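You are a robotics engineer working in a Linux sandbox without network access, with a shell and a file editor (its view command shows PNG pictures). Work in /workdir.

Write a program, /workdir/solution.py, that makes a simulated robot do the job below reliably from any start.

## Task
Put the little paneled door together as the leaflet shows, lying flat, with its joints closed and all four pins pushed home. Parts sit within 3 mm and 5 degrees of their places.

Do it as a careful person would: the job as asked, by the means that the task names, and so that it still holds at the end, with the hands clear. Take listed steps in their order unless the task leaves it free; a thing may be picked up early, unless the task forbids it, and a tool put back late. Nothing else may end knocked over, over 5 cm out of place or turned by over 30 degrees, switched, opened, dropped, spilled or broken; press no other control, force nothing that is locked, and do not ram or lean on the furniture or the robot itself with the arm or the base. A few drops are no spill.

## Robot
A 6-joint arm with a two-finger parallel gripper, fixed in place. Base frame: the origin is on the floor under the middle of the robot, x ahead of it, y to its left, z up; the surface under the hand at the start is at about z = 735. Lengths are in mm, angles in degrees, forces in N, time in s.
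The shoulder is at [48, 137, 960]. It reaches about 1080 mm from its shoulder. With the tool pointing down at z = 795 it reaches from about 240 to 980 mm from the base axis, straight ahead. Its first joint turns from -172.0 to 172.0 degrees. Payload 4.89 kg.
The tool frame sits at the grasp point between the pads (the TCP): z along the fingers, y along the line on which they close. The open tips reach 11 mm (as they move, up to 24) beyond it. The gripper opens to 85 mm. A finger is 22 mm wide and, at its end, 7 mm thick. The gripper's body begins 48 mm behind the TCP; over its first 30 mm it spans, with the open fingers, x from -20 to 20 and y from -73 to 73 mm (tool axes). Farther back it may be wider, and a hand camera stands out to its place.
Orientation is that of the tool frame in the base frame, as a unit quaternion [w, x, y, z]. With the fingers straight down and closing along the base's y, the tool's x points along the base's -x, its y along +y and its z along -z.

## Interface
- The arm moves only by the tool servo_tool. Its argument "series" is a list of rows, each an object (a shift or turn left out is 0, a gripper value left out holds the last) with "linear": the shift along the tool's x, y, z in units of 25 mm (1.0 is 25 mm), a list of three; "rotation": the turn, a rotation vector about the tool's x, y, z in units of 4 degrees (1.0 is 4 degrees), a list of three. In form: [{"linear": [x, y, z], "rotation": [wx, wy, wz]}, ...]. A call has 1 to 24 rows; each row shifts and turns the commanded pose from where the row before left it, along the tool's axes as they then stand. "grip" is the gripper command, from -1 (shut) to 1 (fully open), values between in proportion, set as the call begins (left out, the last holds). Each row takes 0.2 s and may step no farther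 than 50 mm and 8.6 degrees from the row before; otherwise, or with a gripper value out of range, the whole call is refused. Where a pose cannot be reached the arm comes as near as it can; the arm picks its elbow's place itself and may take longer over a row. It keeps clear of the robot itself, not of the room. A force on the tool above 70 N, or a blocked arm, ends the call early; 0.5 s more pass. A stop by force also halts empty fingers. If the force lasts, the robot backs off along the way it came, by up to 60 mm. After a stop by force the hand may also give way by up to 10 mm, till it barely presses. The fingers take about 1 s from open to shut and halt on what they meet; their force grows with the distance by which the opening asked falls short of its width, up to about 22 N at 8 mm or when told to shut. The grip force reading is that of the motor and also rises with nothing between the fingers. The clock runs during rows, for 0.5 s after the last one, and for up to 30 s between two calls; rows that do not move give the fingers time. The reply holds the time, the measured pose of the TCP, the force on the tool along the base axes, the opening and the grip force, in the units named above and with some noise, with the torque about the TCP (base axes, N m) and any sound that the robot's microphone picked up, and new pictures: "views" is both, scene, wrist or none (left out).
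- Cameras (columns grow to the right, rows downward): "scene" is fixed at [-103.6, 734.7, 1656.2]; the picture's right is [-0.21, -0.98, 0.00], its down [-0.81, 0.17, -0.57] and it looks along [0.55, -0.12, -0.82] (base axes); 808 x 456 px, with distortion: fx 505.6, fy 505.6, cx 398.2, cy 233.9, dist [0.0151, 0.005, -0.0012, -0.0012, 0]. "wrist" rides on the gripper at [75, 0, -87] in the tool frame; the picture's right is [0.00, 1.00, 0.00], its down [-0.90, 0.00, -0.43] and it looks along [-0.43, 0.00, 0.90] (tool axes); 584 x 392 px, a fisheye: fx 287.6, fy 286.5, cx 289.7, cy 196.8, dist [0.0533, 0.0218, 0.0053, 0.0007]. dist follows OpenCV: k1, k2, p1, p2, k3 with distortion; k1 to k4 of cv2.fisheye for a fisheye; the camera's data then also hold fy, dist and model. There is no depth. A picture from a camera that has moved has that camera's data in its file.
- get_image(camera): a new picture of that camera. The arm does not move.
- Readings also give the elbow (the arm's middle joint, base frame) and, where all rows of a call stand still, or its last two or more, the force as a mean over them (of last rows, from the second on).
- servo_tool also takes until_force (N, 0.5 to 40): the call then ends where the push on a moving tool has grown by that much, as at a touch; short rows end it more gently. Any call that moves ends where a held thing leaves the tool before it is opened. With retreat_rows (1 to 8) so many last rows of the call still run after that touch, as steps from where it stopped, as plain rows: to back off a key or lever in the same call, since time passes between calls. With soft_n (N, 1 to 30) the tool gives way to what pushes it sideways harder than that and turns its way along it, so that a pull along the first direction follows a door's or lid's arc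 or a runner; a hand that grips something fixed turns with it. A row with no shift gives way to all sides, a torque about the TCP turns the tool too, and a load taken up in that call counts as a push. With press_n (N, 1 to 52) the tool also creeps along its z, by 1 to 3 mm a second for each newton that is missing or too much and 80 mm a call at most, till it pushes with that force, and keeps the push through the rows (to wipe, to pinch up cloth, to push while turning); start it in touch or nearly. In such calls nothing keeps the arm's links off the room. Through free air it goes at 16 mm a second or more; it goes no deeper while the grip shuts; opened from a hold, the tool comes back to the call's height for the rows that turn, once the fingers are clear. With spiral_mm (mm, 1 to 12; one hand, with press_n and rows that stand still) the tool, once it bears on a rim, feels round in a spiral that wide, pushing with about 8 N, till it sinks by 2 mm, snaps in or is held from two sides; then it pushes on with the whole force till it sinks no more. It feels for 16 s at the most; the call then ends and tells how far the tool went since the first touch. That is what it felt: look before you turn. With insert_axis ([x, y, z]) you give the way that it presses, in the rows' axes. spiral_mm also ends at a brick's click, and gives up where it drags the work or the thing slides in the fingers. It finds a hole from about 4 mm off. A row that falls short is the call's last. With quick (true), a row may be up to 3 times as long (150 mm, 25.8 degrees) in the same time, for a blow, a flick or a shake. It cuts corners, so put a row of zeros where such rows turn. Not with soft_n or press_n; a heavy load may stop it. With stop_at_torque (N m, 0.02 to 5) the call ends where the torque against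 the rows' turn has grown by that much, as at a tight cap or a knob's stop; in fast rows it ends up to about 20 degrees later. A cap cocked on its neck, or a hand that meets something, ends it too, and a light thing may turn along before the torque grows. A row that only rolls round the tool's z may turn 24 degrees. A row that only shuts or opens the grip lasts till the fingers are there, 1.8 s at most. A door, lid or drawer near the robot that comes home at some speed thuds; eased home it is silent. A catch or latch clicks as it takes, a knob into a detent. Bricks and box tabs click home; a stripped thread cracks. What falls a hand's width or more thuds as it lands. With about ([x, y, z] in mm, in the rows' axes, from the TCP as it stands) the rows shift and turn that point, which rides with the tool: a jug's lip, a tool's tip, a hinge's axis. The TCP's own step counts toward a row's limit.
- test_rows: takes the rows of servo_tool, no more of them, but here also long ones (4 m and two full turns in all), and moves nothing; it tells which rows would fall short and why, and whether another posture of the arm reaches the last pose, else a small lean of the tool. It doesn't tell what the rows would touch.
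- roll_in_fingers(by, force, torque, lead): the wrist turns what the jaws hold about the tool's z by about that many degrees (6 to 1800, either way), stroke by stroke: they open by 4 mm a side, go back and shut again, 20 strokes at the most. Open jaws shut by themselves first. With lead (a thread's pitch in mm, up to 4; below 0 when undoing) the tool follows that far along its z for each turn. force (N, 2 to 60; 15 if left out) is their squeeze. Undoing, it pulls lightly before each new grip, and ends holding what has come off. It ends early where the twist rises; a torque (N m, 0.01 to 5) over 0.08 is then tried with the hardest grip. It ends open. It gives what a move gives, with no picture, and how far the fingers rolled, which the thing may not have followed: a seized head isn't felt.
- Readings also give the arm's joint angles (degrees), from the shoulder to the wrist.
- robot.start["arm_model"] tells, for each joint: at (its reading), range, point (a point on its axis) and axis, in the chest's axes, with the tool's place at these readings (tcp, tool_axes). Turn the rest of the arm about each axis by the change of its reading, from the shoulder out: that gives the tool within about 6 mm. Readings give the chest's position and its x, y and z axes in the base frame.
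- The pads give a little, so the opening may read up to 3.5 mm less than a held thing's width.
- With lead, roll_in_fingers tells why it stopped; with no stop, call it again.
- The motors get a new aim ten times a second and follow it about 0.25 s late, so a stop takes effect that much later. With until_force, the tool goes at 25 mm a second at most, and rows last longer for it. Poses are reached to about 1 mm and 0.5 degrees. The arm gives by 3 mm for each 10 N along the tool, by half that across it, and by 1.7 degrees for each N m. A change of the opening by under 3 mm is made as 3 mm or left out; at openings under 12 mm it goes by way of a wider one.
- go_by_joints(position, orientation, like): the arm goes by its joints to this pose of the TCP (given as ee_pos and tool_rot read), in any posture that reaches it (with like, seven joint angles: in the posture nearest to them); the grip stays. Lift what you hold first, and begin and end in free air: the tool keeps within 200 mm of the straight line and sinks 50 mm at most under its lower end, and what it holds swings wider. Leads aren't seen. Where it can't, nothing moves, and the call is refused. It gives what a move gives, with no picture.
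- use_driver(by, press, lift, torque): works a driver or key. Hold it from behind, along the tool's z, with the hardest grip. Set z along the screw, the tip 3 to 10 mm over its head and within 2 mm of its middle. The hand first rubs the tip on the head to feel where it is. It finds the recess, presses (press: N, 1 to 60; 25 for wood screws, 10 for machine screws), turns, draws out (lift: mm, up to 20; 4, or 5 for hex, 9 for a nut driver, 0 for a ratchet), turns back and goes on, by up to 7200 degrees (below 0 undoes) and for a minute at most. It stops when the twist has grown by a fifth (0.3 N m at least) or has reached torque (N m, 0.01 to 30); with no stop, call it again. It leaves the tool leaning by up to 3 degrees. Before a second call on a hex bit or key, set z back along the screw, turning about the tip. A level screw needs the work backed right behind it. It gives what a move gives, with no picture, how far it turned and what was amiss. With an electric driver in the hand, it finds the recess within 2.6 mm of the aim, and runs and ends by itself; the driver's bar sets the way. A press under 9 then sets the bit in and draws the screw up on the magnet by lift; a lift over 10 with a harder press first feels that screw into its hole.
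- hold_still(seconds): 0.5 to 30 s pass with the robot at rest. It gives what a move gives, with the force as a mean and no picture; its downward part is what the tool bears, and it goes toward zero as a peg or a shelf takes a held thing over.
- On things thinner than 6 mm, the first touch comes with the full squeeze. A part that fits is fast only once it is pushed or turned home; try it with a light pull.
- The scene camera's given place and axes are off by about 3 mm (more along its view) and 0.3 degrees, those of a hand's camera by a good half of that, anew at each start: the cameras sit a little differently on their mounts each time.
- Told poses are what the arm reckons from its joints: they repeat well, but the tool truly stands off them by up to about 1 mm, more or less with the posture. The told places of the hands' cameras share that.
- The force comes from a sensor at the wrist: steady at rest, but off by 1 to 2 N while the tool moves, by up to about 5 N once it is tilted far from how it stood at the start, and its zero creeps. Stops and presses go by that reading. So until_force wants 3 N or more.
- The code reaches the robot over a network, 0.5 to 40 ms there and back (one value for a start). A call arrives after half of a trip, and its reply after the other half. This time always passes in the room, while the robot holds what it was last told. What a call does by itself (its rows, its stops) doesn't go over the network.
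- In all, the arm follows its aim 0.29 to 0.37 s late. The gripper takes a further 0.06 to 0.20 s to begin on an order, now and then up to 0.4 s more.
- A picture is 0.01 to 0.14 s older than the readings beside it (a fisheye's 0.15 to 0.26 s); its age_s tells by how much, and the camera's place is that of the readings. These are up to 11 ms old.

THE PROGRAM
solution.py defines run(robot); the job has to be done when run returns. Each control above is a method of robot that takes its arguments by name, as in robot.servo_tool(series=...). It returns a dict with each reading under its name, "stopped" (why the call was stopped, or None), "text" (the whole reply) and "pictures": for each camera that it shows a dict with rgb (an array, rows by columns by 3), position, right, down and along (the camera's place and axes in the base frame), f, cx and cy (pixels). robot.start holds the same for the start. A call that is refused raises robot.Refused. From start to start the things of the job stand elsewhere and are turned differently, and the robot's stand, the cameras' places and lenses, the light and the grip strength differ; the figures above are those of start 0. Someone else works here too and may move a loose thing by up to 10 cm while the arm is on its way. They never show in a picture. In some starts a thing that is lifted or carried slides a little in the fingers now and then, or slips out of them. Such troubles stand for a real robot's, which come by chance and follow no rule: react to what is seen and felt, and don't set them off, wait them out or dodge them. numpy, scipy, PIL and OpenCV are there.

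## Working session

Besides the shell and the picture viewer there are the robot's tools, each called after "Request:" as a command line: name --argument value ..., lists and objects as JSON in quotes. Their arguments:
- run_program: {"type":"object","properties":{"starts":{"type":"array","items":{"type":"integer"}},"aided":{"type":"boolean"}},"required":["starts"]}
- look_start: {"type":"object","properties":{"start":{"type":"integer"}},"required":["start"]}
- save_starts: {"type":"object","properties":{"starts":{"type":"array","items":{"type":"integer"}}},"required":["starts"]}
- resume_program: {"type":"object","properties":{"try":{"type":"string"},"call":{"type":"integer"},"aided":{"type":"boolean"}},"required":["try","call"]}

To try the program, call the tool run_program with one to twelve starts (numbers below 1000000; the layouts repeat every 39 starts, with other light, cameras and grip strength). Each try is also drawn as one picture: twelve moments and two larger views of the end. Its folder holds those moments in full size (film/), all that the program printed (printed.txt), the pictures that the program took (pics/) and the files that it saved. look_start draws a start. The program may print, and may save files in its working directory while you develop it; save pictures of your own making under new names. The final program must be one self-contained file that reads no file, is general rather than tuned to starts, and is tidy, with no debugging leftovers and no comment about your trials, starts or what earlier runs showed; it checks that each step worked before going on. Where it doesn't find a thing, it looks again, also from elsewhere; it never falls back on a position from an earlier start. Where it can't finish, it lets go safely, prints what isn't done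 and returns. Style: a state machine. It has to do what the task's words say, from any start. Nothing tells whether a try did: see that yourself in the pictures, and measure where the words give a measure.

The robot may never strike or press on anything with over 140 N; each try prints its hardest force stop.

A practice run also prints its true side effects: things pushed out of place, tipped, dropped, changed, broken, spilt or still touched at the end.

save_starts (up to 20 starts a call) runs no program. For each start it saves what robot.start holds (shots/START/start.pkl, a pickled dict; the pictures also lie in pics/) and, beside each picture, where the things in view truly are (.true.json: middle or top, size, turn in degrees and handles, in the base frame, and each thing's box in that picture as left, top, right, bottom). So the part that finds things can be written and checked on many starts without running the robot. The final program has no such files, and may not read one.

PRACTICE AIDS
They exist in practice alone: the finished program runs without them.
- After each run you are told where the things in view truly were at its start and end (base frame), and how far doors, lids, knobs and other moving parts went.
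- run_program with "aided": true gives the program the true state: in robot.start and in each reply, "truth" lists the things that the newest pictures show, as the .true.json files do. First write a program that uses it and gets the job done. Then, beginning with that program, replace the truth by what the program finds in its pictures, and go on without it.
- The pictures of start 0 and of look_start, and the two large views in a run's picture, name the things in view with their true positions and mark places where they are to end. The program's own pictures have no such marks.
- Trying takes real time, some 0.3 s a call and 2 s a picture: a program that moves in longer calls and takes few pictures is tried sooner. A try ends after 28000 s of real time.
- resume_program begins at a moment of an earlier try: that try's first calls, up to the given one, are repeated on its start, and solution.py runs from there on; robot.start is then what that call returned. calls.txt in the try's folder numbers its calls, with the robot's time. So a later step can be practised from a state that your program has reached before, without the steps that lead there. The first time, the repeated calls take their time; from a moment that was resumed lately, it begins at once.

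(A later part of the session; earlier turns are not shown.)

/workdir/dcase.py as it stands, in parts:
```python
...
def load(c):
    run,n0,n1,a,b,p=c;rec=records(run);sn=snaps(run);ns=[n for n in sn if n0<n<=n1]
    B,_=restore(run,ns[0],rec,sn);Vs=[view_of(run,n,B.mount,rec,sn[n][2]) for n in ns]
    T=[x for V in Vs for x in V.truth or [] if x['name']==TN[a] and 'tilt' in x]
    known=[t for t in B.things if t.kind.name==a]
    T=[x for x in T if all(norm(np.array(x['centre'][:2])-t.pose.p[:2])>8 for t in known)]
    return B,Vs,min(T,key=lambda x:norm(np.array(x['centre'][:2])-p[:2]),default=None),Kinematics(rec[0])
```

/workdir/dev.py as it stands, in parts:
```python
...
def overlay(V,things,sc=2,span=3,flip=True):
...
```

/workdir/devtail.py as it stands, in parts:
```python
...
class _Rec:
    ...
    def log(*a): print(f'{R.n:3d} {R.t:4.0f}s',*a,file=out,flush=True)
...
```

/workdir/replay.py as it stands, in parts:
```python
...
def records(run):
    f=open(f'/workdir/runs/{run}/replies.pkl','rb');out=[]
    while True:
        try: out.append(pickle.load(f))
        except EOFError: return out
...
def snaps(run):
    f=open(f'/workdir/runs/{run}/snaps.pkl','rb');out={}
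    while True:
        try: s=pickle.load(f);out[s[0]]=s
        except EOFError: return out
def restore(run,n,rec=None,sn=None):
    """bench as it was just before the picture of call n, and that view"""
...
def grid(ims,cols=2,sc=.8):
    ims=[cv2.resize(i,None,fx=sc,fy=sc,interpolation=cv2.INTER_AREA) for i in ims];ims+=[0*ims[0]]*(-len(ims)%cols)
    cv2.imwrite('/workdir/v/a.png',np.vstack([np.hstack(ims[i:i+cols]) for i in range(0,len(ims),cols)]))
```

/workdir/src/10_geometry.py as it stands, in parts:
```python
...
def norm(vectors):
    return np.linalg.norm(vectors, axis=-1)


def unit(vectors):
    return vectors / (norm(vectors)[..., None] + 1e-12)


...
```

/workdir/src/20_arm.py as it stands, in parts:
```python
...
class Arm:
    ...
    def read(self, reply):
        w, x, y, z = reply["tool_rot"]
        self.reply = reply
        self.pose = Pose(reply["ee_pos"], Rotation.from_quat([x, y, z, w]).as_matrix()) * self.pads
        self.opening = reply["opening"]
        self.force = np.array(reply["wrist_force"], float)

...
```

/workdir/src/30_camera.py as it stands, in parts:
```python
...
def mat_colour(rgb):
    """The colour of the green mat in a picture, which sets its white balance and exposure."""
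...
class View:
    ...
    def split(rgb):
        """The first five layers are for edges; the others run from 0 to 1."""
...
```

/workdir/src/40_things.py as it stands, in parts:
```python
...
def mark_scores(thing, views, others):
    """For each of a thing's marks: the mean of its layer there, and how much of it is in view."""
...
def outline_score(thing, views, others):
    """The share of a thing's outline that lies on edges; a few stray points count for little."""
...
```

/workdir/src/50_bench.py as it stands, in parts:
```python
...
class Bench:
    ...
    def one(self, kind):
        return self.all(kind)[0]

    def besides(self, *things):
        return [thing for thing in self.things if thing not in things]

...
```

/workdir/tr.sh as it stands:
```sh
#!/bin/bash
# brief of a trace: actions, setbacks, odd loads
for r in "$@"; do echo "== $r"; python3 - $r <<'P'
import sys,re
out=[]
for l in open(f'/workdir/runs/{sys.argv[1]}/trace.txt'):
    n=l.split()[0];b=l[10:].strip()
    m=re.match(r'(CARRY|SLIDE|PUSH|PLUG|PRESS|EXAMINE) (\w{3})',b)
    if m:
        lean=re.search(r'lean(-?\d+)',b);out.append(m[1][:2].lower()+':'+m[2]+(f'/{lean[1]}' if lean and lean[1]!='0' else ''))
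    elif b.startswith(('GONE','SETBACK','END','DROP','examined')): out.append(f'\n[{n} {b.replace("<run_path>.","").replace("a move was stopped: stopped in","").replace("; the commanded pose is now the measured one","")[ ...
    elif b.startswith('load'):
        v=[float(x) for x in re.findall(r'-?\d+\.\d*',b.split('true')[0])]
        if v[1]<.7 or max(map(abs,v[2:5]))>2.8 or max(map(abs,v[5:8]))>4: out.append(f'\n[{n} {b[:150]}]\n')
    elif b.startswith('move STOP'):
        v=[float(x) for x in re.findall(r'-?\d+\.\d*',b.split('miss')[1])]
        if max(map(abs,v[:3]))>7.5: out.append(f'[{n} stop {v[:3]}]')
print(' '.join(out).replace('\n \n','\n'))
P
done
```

```bash
cd /workdir; ./tr.sh $(cd runs; ls -d 036_*)
```

```text
== 036_start131
ca:mid sl:mid ca:kno ca:end 
[62 DROP end rail on knob stile [ 160. -216.]]
[62 SETBACK the end rail is not in the fingers @ ['bring', 'carry', 'lifted', 'check_hold']]
 ex:end 
[85 examined end rail(132.6,-213.7,118.0d,PERCHED z14 t18) L0.98]
 ca:end/-8 ca:end 
[119 DROP end rail on knob stile [ 173. -174.]]
[119 SETBACK the end rail is not in the fingers @ ['bring', 'carry', 'lifted', 'check_hold']]
 ex:end 
[142 examined end rail(156.0,-155.8,18.2d,PERCHED z15 t19) L0.98]
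 ca:end/16 ca:end sl:end ca:pan ca:end/24 sl:end pl:pin 
[236 DROP pin on pin holder [-208. -241.]]
[236 SETBACK the pin is not in the fingers @ ['bring', 'plug', 'lifted', 'check_hold']]
 ex:pin ex:pin 
[274 examined pin(-207.3,-241.1,z30.1,t0) L1.00]
 pl:pin pr:pin pl:pin pr:pin ca:pan sl:pan pu:pan/8 ca:pan sl:pan pu:pan/8 ca:kno sl:kno pl:pin pr:pin [421 stop [0.3, 0.2, 9.4]] pl:pin pr:pin [444 stop [0.2, 0.1, 9.2]] 
[450 END]

== 036_start137
ca:kno 
[33 DROP knob stile on panel [ 306. -211.]]
[33 SETBACK the knob stile is not in the fingers @ ['bring', 'carry', 'lifted', 'check_hold']]
 ca:end [56 stop [-184.1, 85.9, 0.3]] 
[56 SETBACK a move ended early (stopped in row 11: the held thing left the tool) @ ['carry', 'lifted', 'travel', 'go']]
 ca:end sl:end ca:mid sl:mid ca:end sl:end pl:pin 
[152 DROP pin on middle rail [ -13. -112.]]
[152 SETBACK the pin is not in the fingers @ ['bring', 'plug', 'lifted', 'check_hold']]
 ex:pin 
[175 examined pin(-53.6,-208.7,z7.0,t90) L0.90]
 pl:pin/-40 [187 stop [-0.3, -0.2, 13.7]] [190 stop [-0.0, -0.1, 14.0]] [193 stop [0.6, -0.4, 14.0]] pr:pin pl:pin/8 pr:pin pl:pin ca:pan 
[248 DROP panel on middle rail [-25. -66.]]
[248 SETBACK the panel is not in the fingers @ ['bring', 'carry', 'lifted', 'check_hold']]
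 ex:pan 
[271 examined panel(-34.3,-62.1,156.1d,PERCHED z21 t1) L0.92]
 ca:pan ca:pan sl:pan pu:pan/8 ca:pan sl:pan pu:pan/8 ca:kno sl:kno pl:pin pr:pin [401 stop [0.3, 0.1, 8.7]] pl:pin pr:pin [423 stop [0.2, 0.3, 8.6]] 
[429 END]

== 036_start142
ca:end sl:end ca:mid sl:mid ca:kno 
[71 DROP knob stile on panel [ 186. -241.]]
[71 SETBACK the knob stile is not in the fingers @ ['bring', 'carry', 'lifted', 'check_hold']]
[87 GONE panel(205.3,-238.8,145.1d) L0.33]
 ex:kno 
[94 examined knob stile(192.5,-233.0,-98.0d,PERCHED z22 t0) L0.96]
 ca:kno [102 stop [0.2, 0.7, 17.9]] 
[106 SETBACK the knob stile is not where it was @ ['bring', 'carry', 'look_at', 'look']]
 ex:kno 
[127 examined knob stile(233.4,-178.5,-105.2d,PERCHED z16 t8) L1.00]
 ex:pan 
[133 examined panel(205.2,-237.4,145.1d) L0.92]
 ca:kno/-8 ca:end 
[167 DROP end rail on panel [ 267. -235.]]
[167 SETBACK the end rail is not in the fingers @ ['bring', 'carry', 'lifted', 'check_hold']]
 ex:end 
[190 examined end rail(264.1,-265.8,82.9d,PERCHED z11 t34) L0.95]
 ca:end [199 stop [0.3, 0.3, 13.5]] ca:end sl:end pl:pin 
[249 DROP pin on knob stile [288. -67.]]
[249 SETBACK the pin is not in the fingers @ ['bring', 'plug', 'lifted', 'check_hold']]
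 ex:pin 
[272 examined pin(399.0,-68.3,z7.0,t90) L0.72]
 ca:kno ca:kno ca:kno 
[313 SETBACK the knob stile is not where it was @ ['carry', 'take', 'look_at', 'look']]
 ca:kno ca:kno ca:kno ca:kno ca:kno ca:kno ca:kno ca:kno ca:kno 
[425 SETBACK the knob stile is not where it was @ ['carry', 'take', 'look_at', 'look']]
 ca:kno ca:kno 
[453 SETBACK the knob stile is not where it was @ ['carry', 'take', 'look_at', 'look']]
 ca:kno ca:kno ca:kno 
[493 SETBACK the knob stile is not where it was @ ['carry', 'take', 'look_at', 'look']]
 ca:kno ca:kno 
[531 SETBACK the knob stile is not where it was @ ['bring', 'carry', 'look_at', 'look']]
 ca:kno 
[557 SETBACK the knob stile is not where it was @ ['bring', 'carry', 'look_at', 'look']]
 ca:kno ca:kno ca:kno ca:kno ca:kno ca:kno ca:kno ca:kno 
[657 SETBACK the knob stile is not where it was @ ['carry', 'take', 'look_at', 'look']]
 ca:kno ca:kno 
[695 SETBACK the knob stile is not where it was @ ['bring', 'carry', 'look_at', 'look']]
 ca:kno ca:kno ca:kno ca:kno ca:kno 
[759 SETBACK the knob stile is not where it was @ ['carry', 'take', 'look_at', 'look']]
[759 END]

== 036_start148
ca:kno 
[29 DROP knob stile on middle rail [ 167. -109.]]
[29 SETBACK the knob stile is not in the fingers @ ['bring', 'carry', 'lifted', 'check_hold']]
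 ex:upe 
[52 examined upended knob stile(148.9,-46.7,-158.3d) L1.00]
 ca:upe ca:end 
[85 DROP end rail on pin [-318. -248.]]
[85 SETBACK the end rail is not in the fingers @ ['bring', 'carry', 'lifted', 'check_hold']]
 ex:end 
[108 examined end rail(-294.8,-286.8,26.5d,PERCHED z10 t13) L0.97]
 ca:end/-8 ca:end sl:end ca:kno ca:mid sl:mid ca:end ca:end sl:end pl:pin 
[243 DROP pin on middle rail [  7. -47.]]
[243 SETBACK the pin is not in the fingers @ ['bring', 'plug', 'lifted', 'check_hold']]
 ex:pin 
[266 examined pin(6.3,-47.8,z22.8,t0) L0.81]
 pl:pin pr:pin pl:pin pr:pin ca:pan sl:pan pu:pan/8 ca:pan/32 sl:pan pu:pan/8 ca:kno sl:kno pl:pin/-16 pr:pin [431 stop [-0.1, 0.3, 9.4]] pl:pin pr:pin 
[458 END]

== 036_start153
pl:pin 
[28 DROP pin on middle rail [ 192. -135.]]
[28 SETBACK the pin is not in the fingers @ ['bring', 'plug', 'lifted', 'check_hold']]
 ex:pin 
[51 examined pin(193.1,-134.7,z22.1,t0) L0.95]
 ca:end sl:end ca:pan 
[82 DROP panel on end rail [387. -52.]]
[82 SETBACK the panel is not in the fingers @ ['bring', 'carry', 'lifted', 'check_hold']]
 ex:pan 
[105 examined panel(395.3,-37.7,65.2d,PERCHED z20 t30) L0.87]
 ca:pan/-8 
[109 SETBACK a move ended early (stopped in row 4: the force on the tool changed by as much as was asked; the commanded pose now lies on the row's line, as]
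 ca:pan/-8 
[128 SETBACK a move ended early (stopped in row 4: the force on the tool changed by as much as was asked; the commanded pose now lies on the row's line, as]
 ca:pan/-8 
[147 SETBACK a move ended early (stopped in row 4: the force on the tool changed by as much as was asked; the commanded pose now lies on the row's line, as]
 ca:pan/-8 
[166 SETBACK a move ended early (stopped in row 4: the force on the tool changed by as much as was asked; the commanded pose now lies on the row's line, as]
 ca:pan/-8 
[185 SETBACK a move ended early (stopped in row 4: the force on the tool changed by as much as was asked; the commanded pose now lies on the row's line, as]
 ca:pan/-8 
[204 SETBACK a move ended early (stopped in row 4: the force on the tool changed by as much as was asked; the commanded pose now lies on the row's line, as]
 ca:pan/-8 
[223 SETBACK a move ended early (stopped in row 4: the force on the tool changed by as much as was asked; the commanded pose now lies on the row's line, as]
 ca:pan/-8 
[242 SETBACK a move ended early (stopped in row 4: the force on the tool changed by as much as was asked; the commanded pose now lies on the row's line, as]
 ca:pan/-8 
[261 SETBACK a move ended early (stopped in row 4: the force on the tool changed by as much as was asked; the commanded pose now lies on the row's line, as]
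[262 END]

== 036_start160
ca:end sl:end pl:pin 
[54 DROP pin on knob stile [  42. -223.]]
[54 SETBACK the pin is not in the fingers @ ['bring', 'plug', 'lifted', 'check_hold']]
 ex:pin 
[77 examined pin(16.9,-125.6,z7.0,t90) L0.90]
 ca:end sl:end pl:pin pl:pin pl:pin/32 ca:mid 
[155 DROP middle rail on pin [-240. -206.]]
[155 SETBACK the middle rail is not in the fingers @ ['bring', 'carry', 'lifted', 'check_hold']]
 ex:upe 
[178 examined upended middle rail(-286.1,-184.5,89.9d,PERCHED z8 t42) L0.91]
 ca:upe 
[183 SETBACK the upended middle rail is not in the fingers @ ['bring', 'carry', 'take', 'check_hold']]
 ca:mid 
[222 DROP middle rail on pin [-208. -192.]]
[222 SETBACK the middle rail is not in the fingers @ ['bring', 'carry', 'lifted', 'check_hold']]
 ex:mid 
[245 examined middle rail(-198.5,-210.0,100.6d,PERCHED z39 t25) L0.99]
 ex:pin 
[251 examined]
 ex:pin 
[257 examined]
 ex:pin 
[264 examined]
 ca:mid 
[266 GONE panel(-330.1,-251.5,84.0d) L0.31]
[266 SETBACK the panel is not where it was @ ['carry', 'take', 'look_at', 'look']]
 ex:pin 
[286 examined]
 ex:pin 
[292 examined]
 ca:mid [300 stop [-0.2, 0.4, 11.6]] ex:pin 
[325 examined pin holder(-207.8,-225.0,87.8d) L0.79]
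 ca:mid sl:mid pl:pin pr:pin [382 stop [0.1, -0.1, 9.2]] pl:pin pr:pin ca:kno ca:pan sl:pan pu:pan/8 ca:pan sl:pan pu:pan/8 ca:kno sl:kno pl:pin pr:pin [522 stop [0.1, 0.3, 9.2]] pl:pin pr:pin [543 stop [0.4, 0.4, 9.0]] 
[549 END]
```

```bash
cd /workdir; sed -n '/^272/,/^345/p' runs/036_start142/trace.txt | cut -c1-150 | grep -v "      " | head -50; echo; sed -n '/^ 99/,/^130/p;/^105/,/^110/p' runs/036_start153/trace.txt | cut -c1-150 | head -40; sed -n '/^175.*PLUG/,/^20[0-9].*PRESS/p' runs/036_start137/trace.txt | cut -c1-150
```

```text
272  670s   examined pin(399.0,-68.3,z7.0,t90) L0.72
287  706s SURVEY mount [ 0.31 -0.26 -0.59 -0.13  0.11  0.09] pads -0.18
287  706s CARRY knob stile(267.0,-82.5,-90.8d) L1.00 turn59 lean0 op42 cost0 -> (272,-86)
289  714s   look knob stile(266.9,-82.4,-90.8d) L1.00
291  719s     move ok miss [-0.1 -0.1 -0.5] F [0. 0. 0.] op42.0
292  720s     grip 21.6 39N
295  727s     move STOP stopped in row 8: the force on the tool  miss [0.1 0.1 1.6] F [0. 0. 1.] op21.6
299  732s   look knob stile(270.6,-85.1,-89.8d) L1.00
299  732s CARRY knob stile(270.6,-85.1,-89.8d) L1.00 turn60 lean0 op42 cost0 -> (272,-86)
301  736s   look knob stile(270.6,-85.3,-89.8d) L1.00
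303  740s     move ok miss [ 0.3 -0.1 -0.1] F [0. 0. 0.] op42.3
304  741s     grip 21.6 40N
307  748s     move ok miss [0.1 0.5 2.1] F [ 0. -1.  2.] op21.2
311  753s   look knob stile(270.9,-84.7,-89.8d) L1.00
311  753s CARRY knob stile(270.9,-84.7,-89.8d) L1.00 turn60 lean0 op42 cost0 -> (272,-86)
313  757s SETBACK the knob stile is not where it was @ ['carry', 'take', 'look_at', 'look']
327  785s SURVEY mount [ 0.31 -0.26 -0.59 -0.13  0.11  0.09] pads -0.18
327  785s CARRY knob stile(271.2,-85.0,-89.7d) L1.00 turn60 lean0 op42 cost0 -> (272,-80)
329  794s   look knob stile(271.0,-84.7,-89.8d) L1.00
331  798s     move ok miss [-0.3 -0.   0. ] F [0. 0. 0.] op42.0
332  800s     grip 21.6 40N
335  806s     move ok miss [-0.1 -0.   1.9] F [ 1. -1.  2.] op21.6
339  811s   look knob stile(270.4,-79.3,-90.3d) L1.00
339  811s CARRY knob stile(270.4,-79.3,-90.3d) L1.00 turn60 lean0 op42 cost0 -> (272,-80)
341  815s   look knob stile(270.4,-79.3,-90.3d) L1.00
343  819s     move ok miss [-0.3 -0.3  0.1] F [ 0. -0.  0.] op42.0
344  821s     grip 21.6 39N
347  828s     move STOP stopped in row 8: the force on the tool  miss [-0.1  0.6  2.1] F [ 1. -0. -0.] op21.2
351  832s   look knob stile(270.6,-78.7,-89.8d) L1.00
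351  832s CARRY knob stile(270.6,-78.7,-89.8d) L1.00 turn60 lean0 op42 cost0 -> (272,-80)
353  836s   look knob stile(270.7,-78.5,-89.8d) L1.00
355  840s     move ok miss [-0.3 -0.5  0.1] F [ 0. -1.  0.] op42.3
356  842s     grip 21.6 39N
359  848s     move ok miss [-0.1  0.5  2. ] F [ 1. -1.  3.] op21.6
363  853s   look knob stile(270.7,-78.6,-90.3d) L1.00
363  853s CARRY knob stile(270.7,-78.6,-90.3d) L1.00 turn60 lean0 op42 cost0 -> (272,-80)
365  857s   look knob stile(270.7,-78.6,-90.3d) L1.00
367  862s     move ok miss [-0.3  0.   0.1] F [1. 0. 0.] op41.7
368  863s     grip 21.6 40N
371  870s     move STOP stopped in row 8: the force on the tool  miss [-0.1  0.3  2.4] F [ 1. -0.  0.] op21.6
375  875s   look knob stile(270.6,-78.5,-90.3d) L0.77
375  875s CARRY knob stile(270.6,-78.5,-90.3d) L0.77 turn60 lean0 op42 cost0 -> (272,-80)
377  879s   look knob stile(270.5,-78.8,-90.3d) L1.00
379  882s     move ok miss [-0.1  0.1  0.4] F [ 0. -1.  0.] op42.3
380  884s     grip 21.6 40N
383  890s     move STOP stopped in row 8: the force on the tool  miss [0.7 0.5 2.6] F [ 1. -0. -0.] op21.6
387  895s   look knob stile(271.2,-78.7,-90.3d) L1.00
387  895s CARRY knob stile(271.2,-78.7,-90.3d) L1.00 turn60 lean0 op42 cost0 -> (272,-80)
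389  899s   look knob stile(271.0,-79.1,-90.3d) L1.00
391  903s     move ok miss [ 0.1 -0.3  0.1] F [ 1. -0.  0.] op42.0

105  270s   examined panel(395.3,-37.7,65.2d,PERCHED z20 t30) L0.87
105  270s SURVEY mount [ 0.69  0.15 -2.75 -0.02 -0.01  0.09] pads 1.24
105  270s       batten(-0.0,32.7,0.0d) L1.00 
105  270s       hinge stile(0.0,0.8,0.0d) L1.00 SET 
105  270s       knob stile(4.6,-256.2,167.1d) L0.99 
105  270s       pin holder(-214.8,-225.3,0.1d) L1.00 
105  270s       end rail(-89.8,-64.3,-90.0d) L1.00 SET g2.2
105  270s       end rail(298.6,-46.7,-5.1d) L0.85 g1.6
105  270s       middle rail(172.8,-123.0,102.6d) L1.00 
105  270s       panel(-321.6,-124.5,100.2d) L1.00 
105  270s       pin(-310.9,-266.8,z0.0,t0) L1.00 
105  270s       pin(-289.9,111.8,z0.0,t0) L1.00 
105  270s       pin(-287.9,-224.6,z0.0,t0) L0.99 
105  270s       pin(193.1,-134.6,z22.1,t0) L1.00 
105  270s       panel(395.3,-37.7,65.2d,PERCHED z20 t30) L0.87 
105  270s CARRY panel(395.3,-37.7,65.2d,PERCHED z20 t30) L0.87 turn65 lean-8 op80 cost2 -> (262,-234)
107  276s   look panel(394.9,-37.7,65.1d,PERCHED z20 t30) L0.98
109  280s     move STOP stopped in row 4: the force on the tool  miss [-0.4  1.   4.9] F [-2.  1.  1.] op80.4
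109  280s SETBACK a move ended early (stopped in row 4: the force on the tool changed by as much as was asked; the commanded pose now lies on the row'
124  310s SURVEY mount [ 0.69  0.15 -2.75 -0.02 -0.01  0.09] pads 1.24
124  310s       batten(-0.0,32.7,0.0d) L1.00 
124  310s       hinge stile(-0.2,0.7,0.0d) L1.00 SET 
124  310s       knob stile(4.6,-256.2,167.1d) L1.00 
124  310s       pin holder(-215.0,-225.3,-0.0d) L1.00 
124  310s       end rail(-90.0,-64.5,-90.0d) L1.00 SET g2.2
124  310s       end rail(298.5,-46.7,-5.0d) L0.99 g1.6
124  310s       middle rail(172.7,-123.0,102.6d) L0.99 
124  310s       panel(-321.8,-124.6,100.2d) L1.00 
124  310s       pin(-311.0,-266.8,z0.0,t0) L1.00 
124  310s       pin(-290.1,111.7,z0.0,t0) L1.00 
124  310s       pin(-288.0,-224.7,z0.0,t0) L0.99 
124  310s       pin(193.0,-134.7,z22.1,t0) L1.00 
124  310s       panel(395.0,-38.6,64.7d,PERCHED z20 t30) L0.95 
124  310s CARRY panel(395.0,-38.6,64.7d,PERCHED z20 t30) L0.95 turn65 lean-8 op80 cost2 -> (266,-238)
126  315s   look panel(394.9,-37.7,65.1d,PERCHED z20 t29) L0.99
128  319s     move STOP stopped in row 4: the force on the tool  miss [0.5 1.1 5. ] F [-1.  1.  2.] op80.4
128  319s SETBACK a move ended early (stopped in row 4: the force on the tool changed by as much as was asked; the commanded pose now lies on the row'
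143  349s SURVEY mount [ 0.69  0.15 -2.75 -0.02 -0.01  0.09] pads 1.24
143  349s       batten(-0.0,32.7,0.0d) L1.00 
143  349s       hinge stile(-0.1,1.0,0.0d) L1.00 SET 
175  384s PLUG pin(-53.6,-208.7,z7.0,t90) L0.90 turn37 lean-40 op34 cost9 -> (91,-4)
178  393s   look pin(-53.3,-208.5,z7.0,t90) L1.00
180  397s     move ok miss [ 0.  -0.8 -0. ] F [1. 1. 2.] op34.5
181  399s     grip 13.5 43N
185  408s   load L1.0>1.0 step [-2.  -0.1 -1.1] [-0.  -2.2 -0. ] true []
187  412s     move STOP stopped in row 9: the force on the tool  miss [-0.3 -0.2 13.7] F [-3. -0.  2.] op13.5
190  416s     move STOP stopped in row 10: the force on the tool miss [-0.  -0.1 14. ] F [-2.  1.  2.] op13.5
193  420s     move STOP stopped in row 10: the force on the tool miss [ 0.6 -0.4 14. ] F [-2.  0.  1.] op13.5
196  425s     move ok miss [ 0.1 -0.2  0.1] F [-2. -0.  2.] op13.5
200  431s   look pin(91.6,-4.6,z1.9,t0) L1.00
200  431s PRESS pin(91.6,-4.6,z1.9,t0) L1.00
```

```bash
cd /workdir; export OMP_NUM_THREADS=1 OPENBLAS_NUM_THREADS=1; cat f6.py; python3 f6.py 036_start153 100 108 2 1.0
```

```text
exec(open('replay.py').read())
run=sys.argv[1];lo,hi=map(int,sys.argv[2:4]);rec=records(run);sn=snaps(run)
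ns=[n for n in sorted(sn) if lo<=n<=hi];print(ns)
ims=[]
for n in ns:
    B,V=restore(run,n,rec,sn);ims.append(overlay(V,B.things))
grid(ims,cols=int(sys.argv[4]) if len(sys.argv)>4 else 2,sc=float(sys.argv[5]) if len(sys.argv)>5 else .6)
[100, 102, 105, 107]
```

View /workdir/v/a.png

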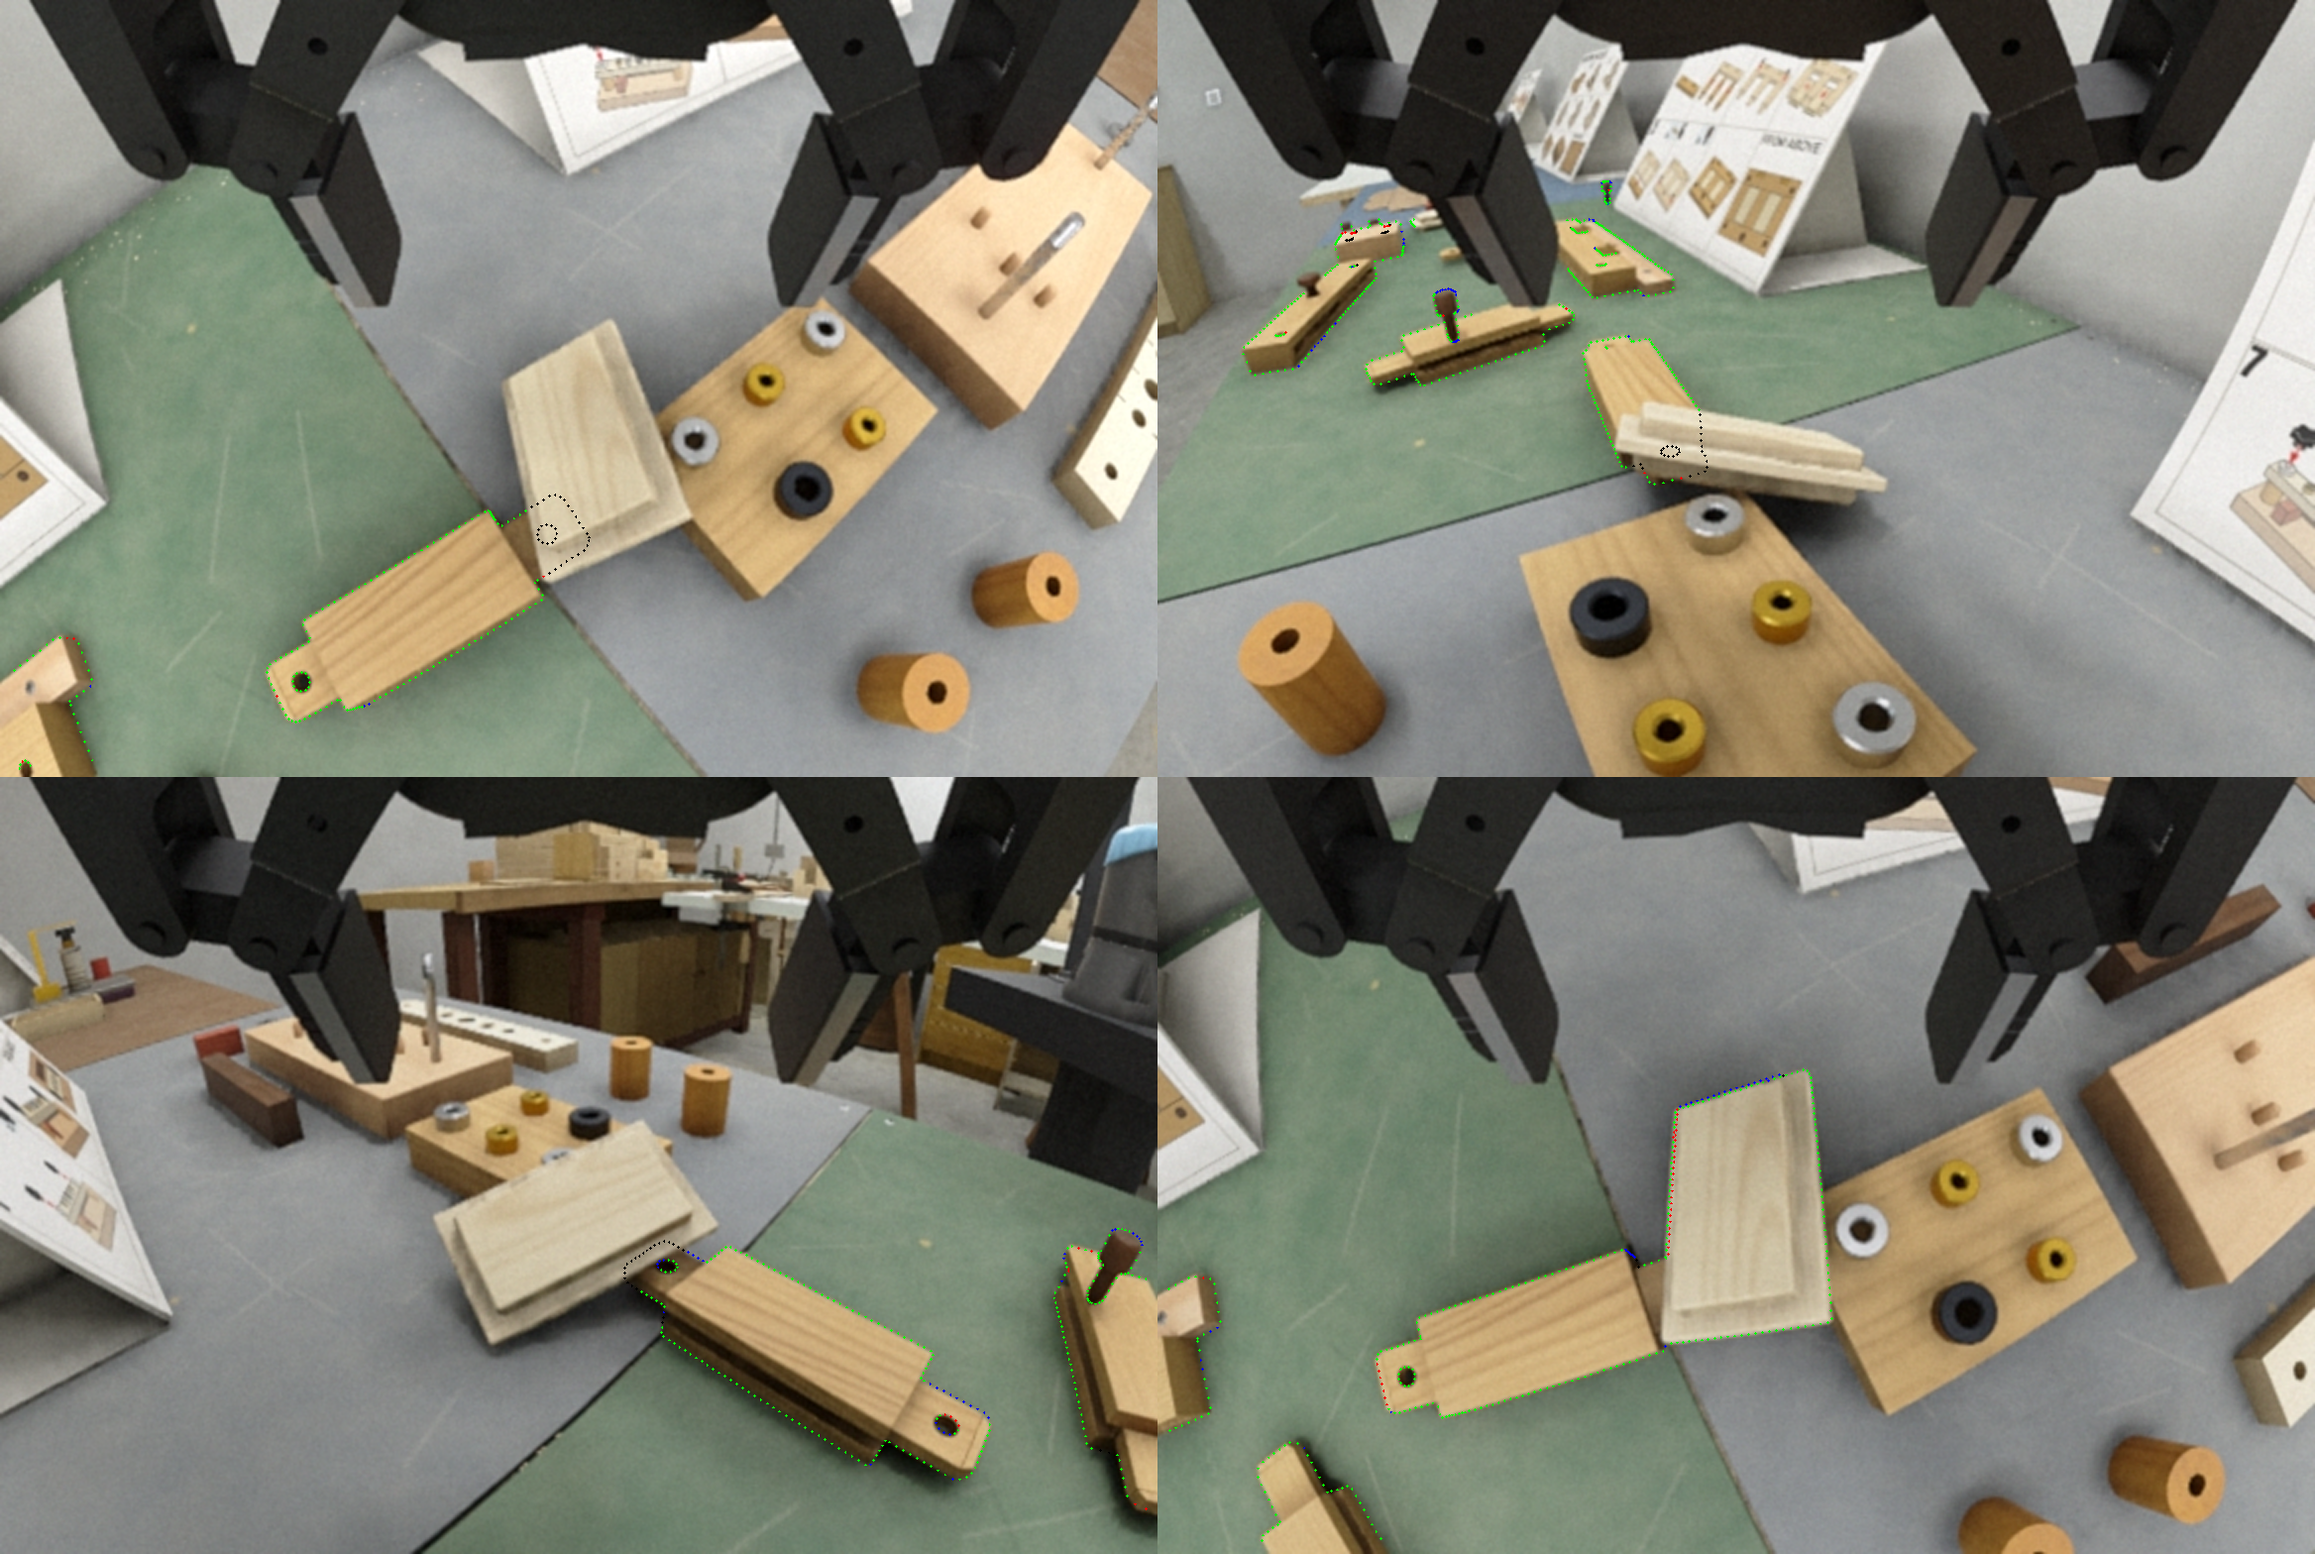

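```bash
cd /workdir; export OMP_NUM_THREADS=1 OPENBLAS_NUM_THREADS=1; cat > h2.py <<'E'
exec(open('replay.py').read())
run=sys.argv[1];rec=records(run);sn=snaps(run);ims=[]
for n in map(int,sys.argv[3:]):
    B,V=restore(run,n,rec,sn);t=B.one(eval(sys.argv[2]));o=B.besides(t)
    print(n,'outline',round(outline_score(t,[V],o),2),np.round(mark_scores(t,[V],o),2).tolist(),mat_colour(V.rgb.astype(np.float32)));ims.append(overlay(V,B.things))
grid(ims,2,.6)
E
python3 h2.py 036_start142 KNOB_STILE 311 313 375 425
```

```text
311 outline 0.53 [[1.0, 1.0], [1.0, 1.0], [0.97, 1.0]] [171.34 167.12 120.48]
313 outline 1.0 [[0.53, 1.0], [0.99, 1.0], [1.0, 1.0]] [253.52 250.26 208.04]
375 outline 0.67 [[0.55, 1.0], [0.87, 1.0], [1.0, 1.0]] [254.22 254.08 235.89]
425 outline 1.0 [[0.49, 1.0], [0.93, 1.0], [1.0, 1.0]] [254.16 254.   228.28]
```

View /workdir/v/a.png

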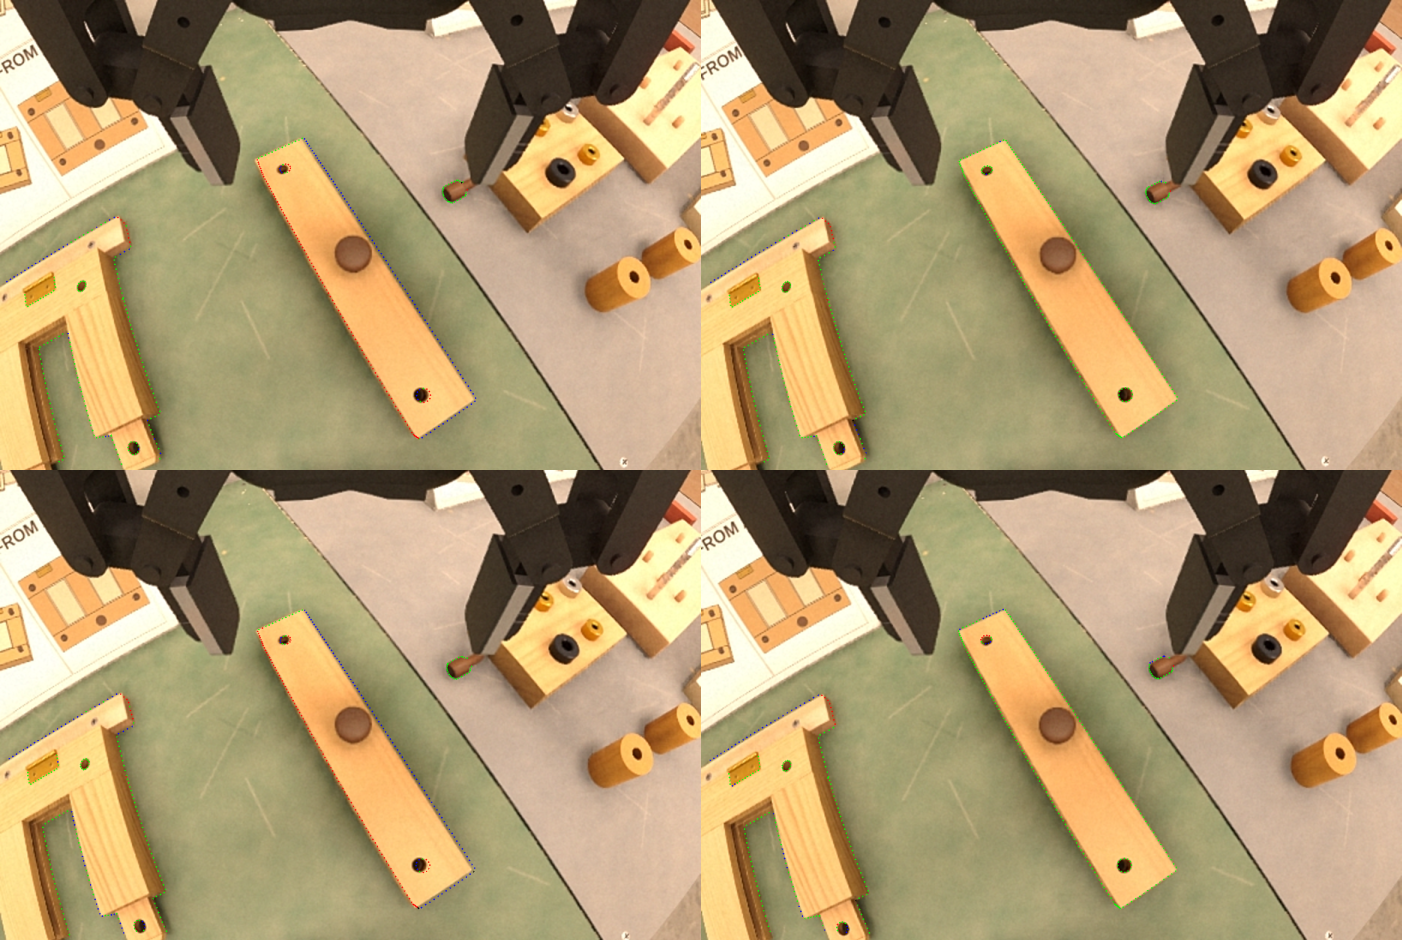

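```bash
cd /workdir; export OMP_NUM_THREADS=1 OPENBLAS_NUM_THREADS=1; cat > h3.py <<'E'
exec(open('dev.py').read())
def mc2(rgb):
    colours = cv2.resize(rgb, None, fx=0.2, fy=0.2, interpolation=cv2.INTER_AREA).reshape(-1, 3)
    colours = colours[(colours.min(1) > 40) & (colours.max(1) < 235)]
    green = colours[:, 1] / np.sqrt(colours[:, 0] * colours[:, 2]) - 0.6 * abs(np.log(colours[:, 0] / colours[:, 2]))
    tint = unit(np.median(colours[green >= np.percentile(green, 94)], 0))
    return np.percentile(colours[norm(unit(colours) - tint) < 0.04], 65, axis=0)
out={}
for d in sorted(glob.glob('runs/0[23]*'))[int(sys.argv[1])::2]:
    fs=sorted(glob.glob(d+'/pics/*_wrist.png'));r=[]
    for f in fs:
        im=cv2.imread(f)[...,::-1].astype(np.float32);r.append(np.r_[mat_colour(im),mc2(im)])
    if r: out[d]=(fs,np.array(r))
pickle.dump(out,open(f'/tmp/mc{sys.argv[1]}.pkl','wb'))
E
python3 h3.py 0 & python3 h3.py 1; wait; cat > h4.py <<'E'
import pickle,numpy as np
o={**pickle.load(open('/tmp/mc0.pkl','rb')),**pickle.load(open('/tmp/mc1.pkl','rb'))}
tot=0;bad=[0,0]
for d in sorted(o):
    fs,r=o[d];a,b=r[:,:3],r[:,3:];m=np.median(b,0)
    u=lambda x:x/np.linalg.norm(x,axis=-1,keepdims=True)
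    e=[(np.linalg.norm(u(x)-u(m),axis=1)>.03)|(abs(np.log(x[:,1]/m[1]))>.33) for x in (a,b)]
    tot+=len(r);bad[0]+=e[0].sum();bad[1]+=e[1].sum()
    if e[0].any() or e[1].any(): print(d,len(r),m.round(),'old',e[0].sum(),'new',e[1].sum(),[(fs[i].split('/')[-1][:3],b[i].round().astype(int).tolist()) for i in np.where(e[1])[0][:3]])
print(tot,bad,max(o[d][1][:,4].max() for d in o))
E
python3 h4.py
```

```text
runs/027_start60 93 [161. 158. 121.] old 3 new 0 []
runs/028_start48 76 [157. 174. 143.] old 1 new 1 [('098', [109, 124, 98])]
runs/028_start58 65 [127. 158. 134.] old 1 new 1 [('024', [87, 113, 92])]
runs/036_start142 214 [159. 154. 111.] old 20 new 1 [('315', [133, 131, 127])]
7006 [np.int64(25), np.int64(3)] 229.08
```

```bash
cd /workdir; export OMP_NUM_THREADS=1 OPENBLAS_NUM_THREADS=1; cat > h5.py <<'E'
import pickle,numpy as np,cv2
o={**pickle.load(open('/tmp/mc0.pkl','rb')),**pickle.load(open('/tmp/mc1.pkl','rb'))}
al=sorted(((r[i,4],fs[i],r[i].round()) for fs,r in o.values() for i in range(len(r))),key=lambda x:-x[0])
for a in al[:6]: print(a)
fs=[al[0][1],[f for f in o['runs/036_start142'][0] if f.split('/')[-1].startswith('315')][0],[f for f in o['runs/028_start58'][0] if f.split('/')[-1].startswith('024')][0],[f for f in o['runs/028_start48'][0] if f.split('/')[-1].startswith('098')][0]]
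ims=[cv2.imread(f) for f in fs];cv2.imwrite('v/a.png',np.vstack([np.hstack(ims[:2]),np.hstack(ims[2:])]))
E
python3 h5.py
```

```text
(np.float32(229.08), 'runs/027_start70/pics/333_wrist.png', array([209., 233., 190., 204., 229., 186.], dtype=float32))
(np.float32(229.064), 'runs/027_start70/pics/335_wrist.png', array([230., 254., 209., 203., 229., 184.], dtype=float32))
(np.float32(228.92), 'runs/027_start70/pics/000_wrist.png', array([223., 246., 201., 206., 229., 185.], dtype=float32))
(np.float32(228.28), 'runs/027_start70/pics/324_wrist.png', array([209., 232., 189., 205., 228., 186.], dtype=float32))
(np.float32(227.87999), 'runs/027_start70/pics/274_wrist.png', array([212., 234., 192., 203., 228., 185.], dtype=float32))
(np.float32(227.4), 'runs/027_start70/pics/317_wrist.png', array([216., 239., 195., 203., 227., 184.], dtype=float32))
```

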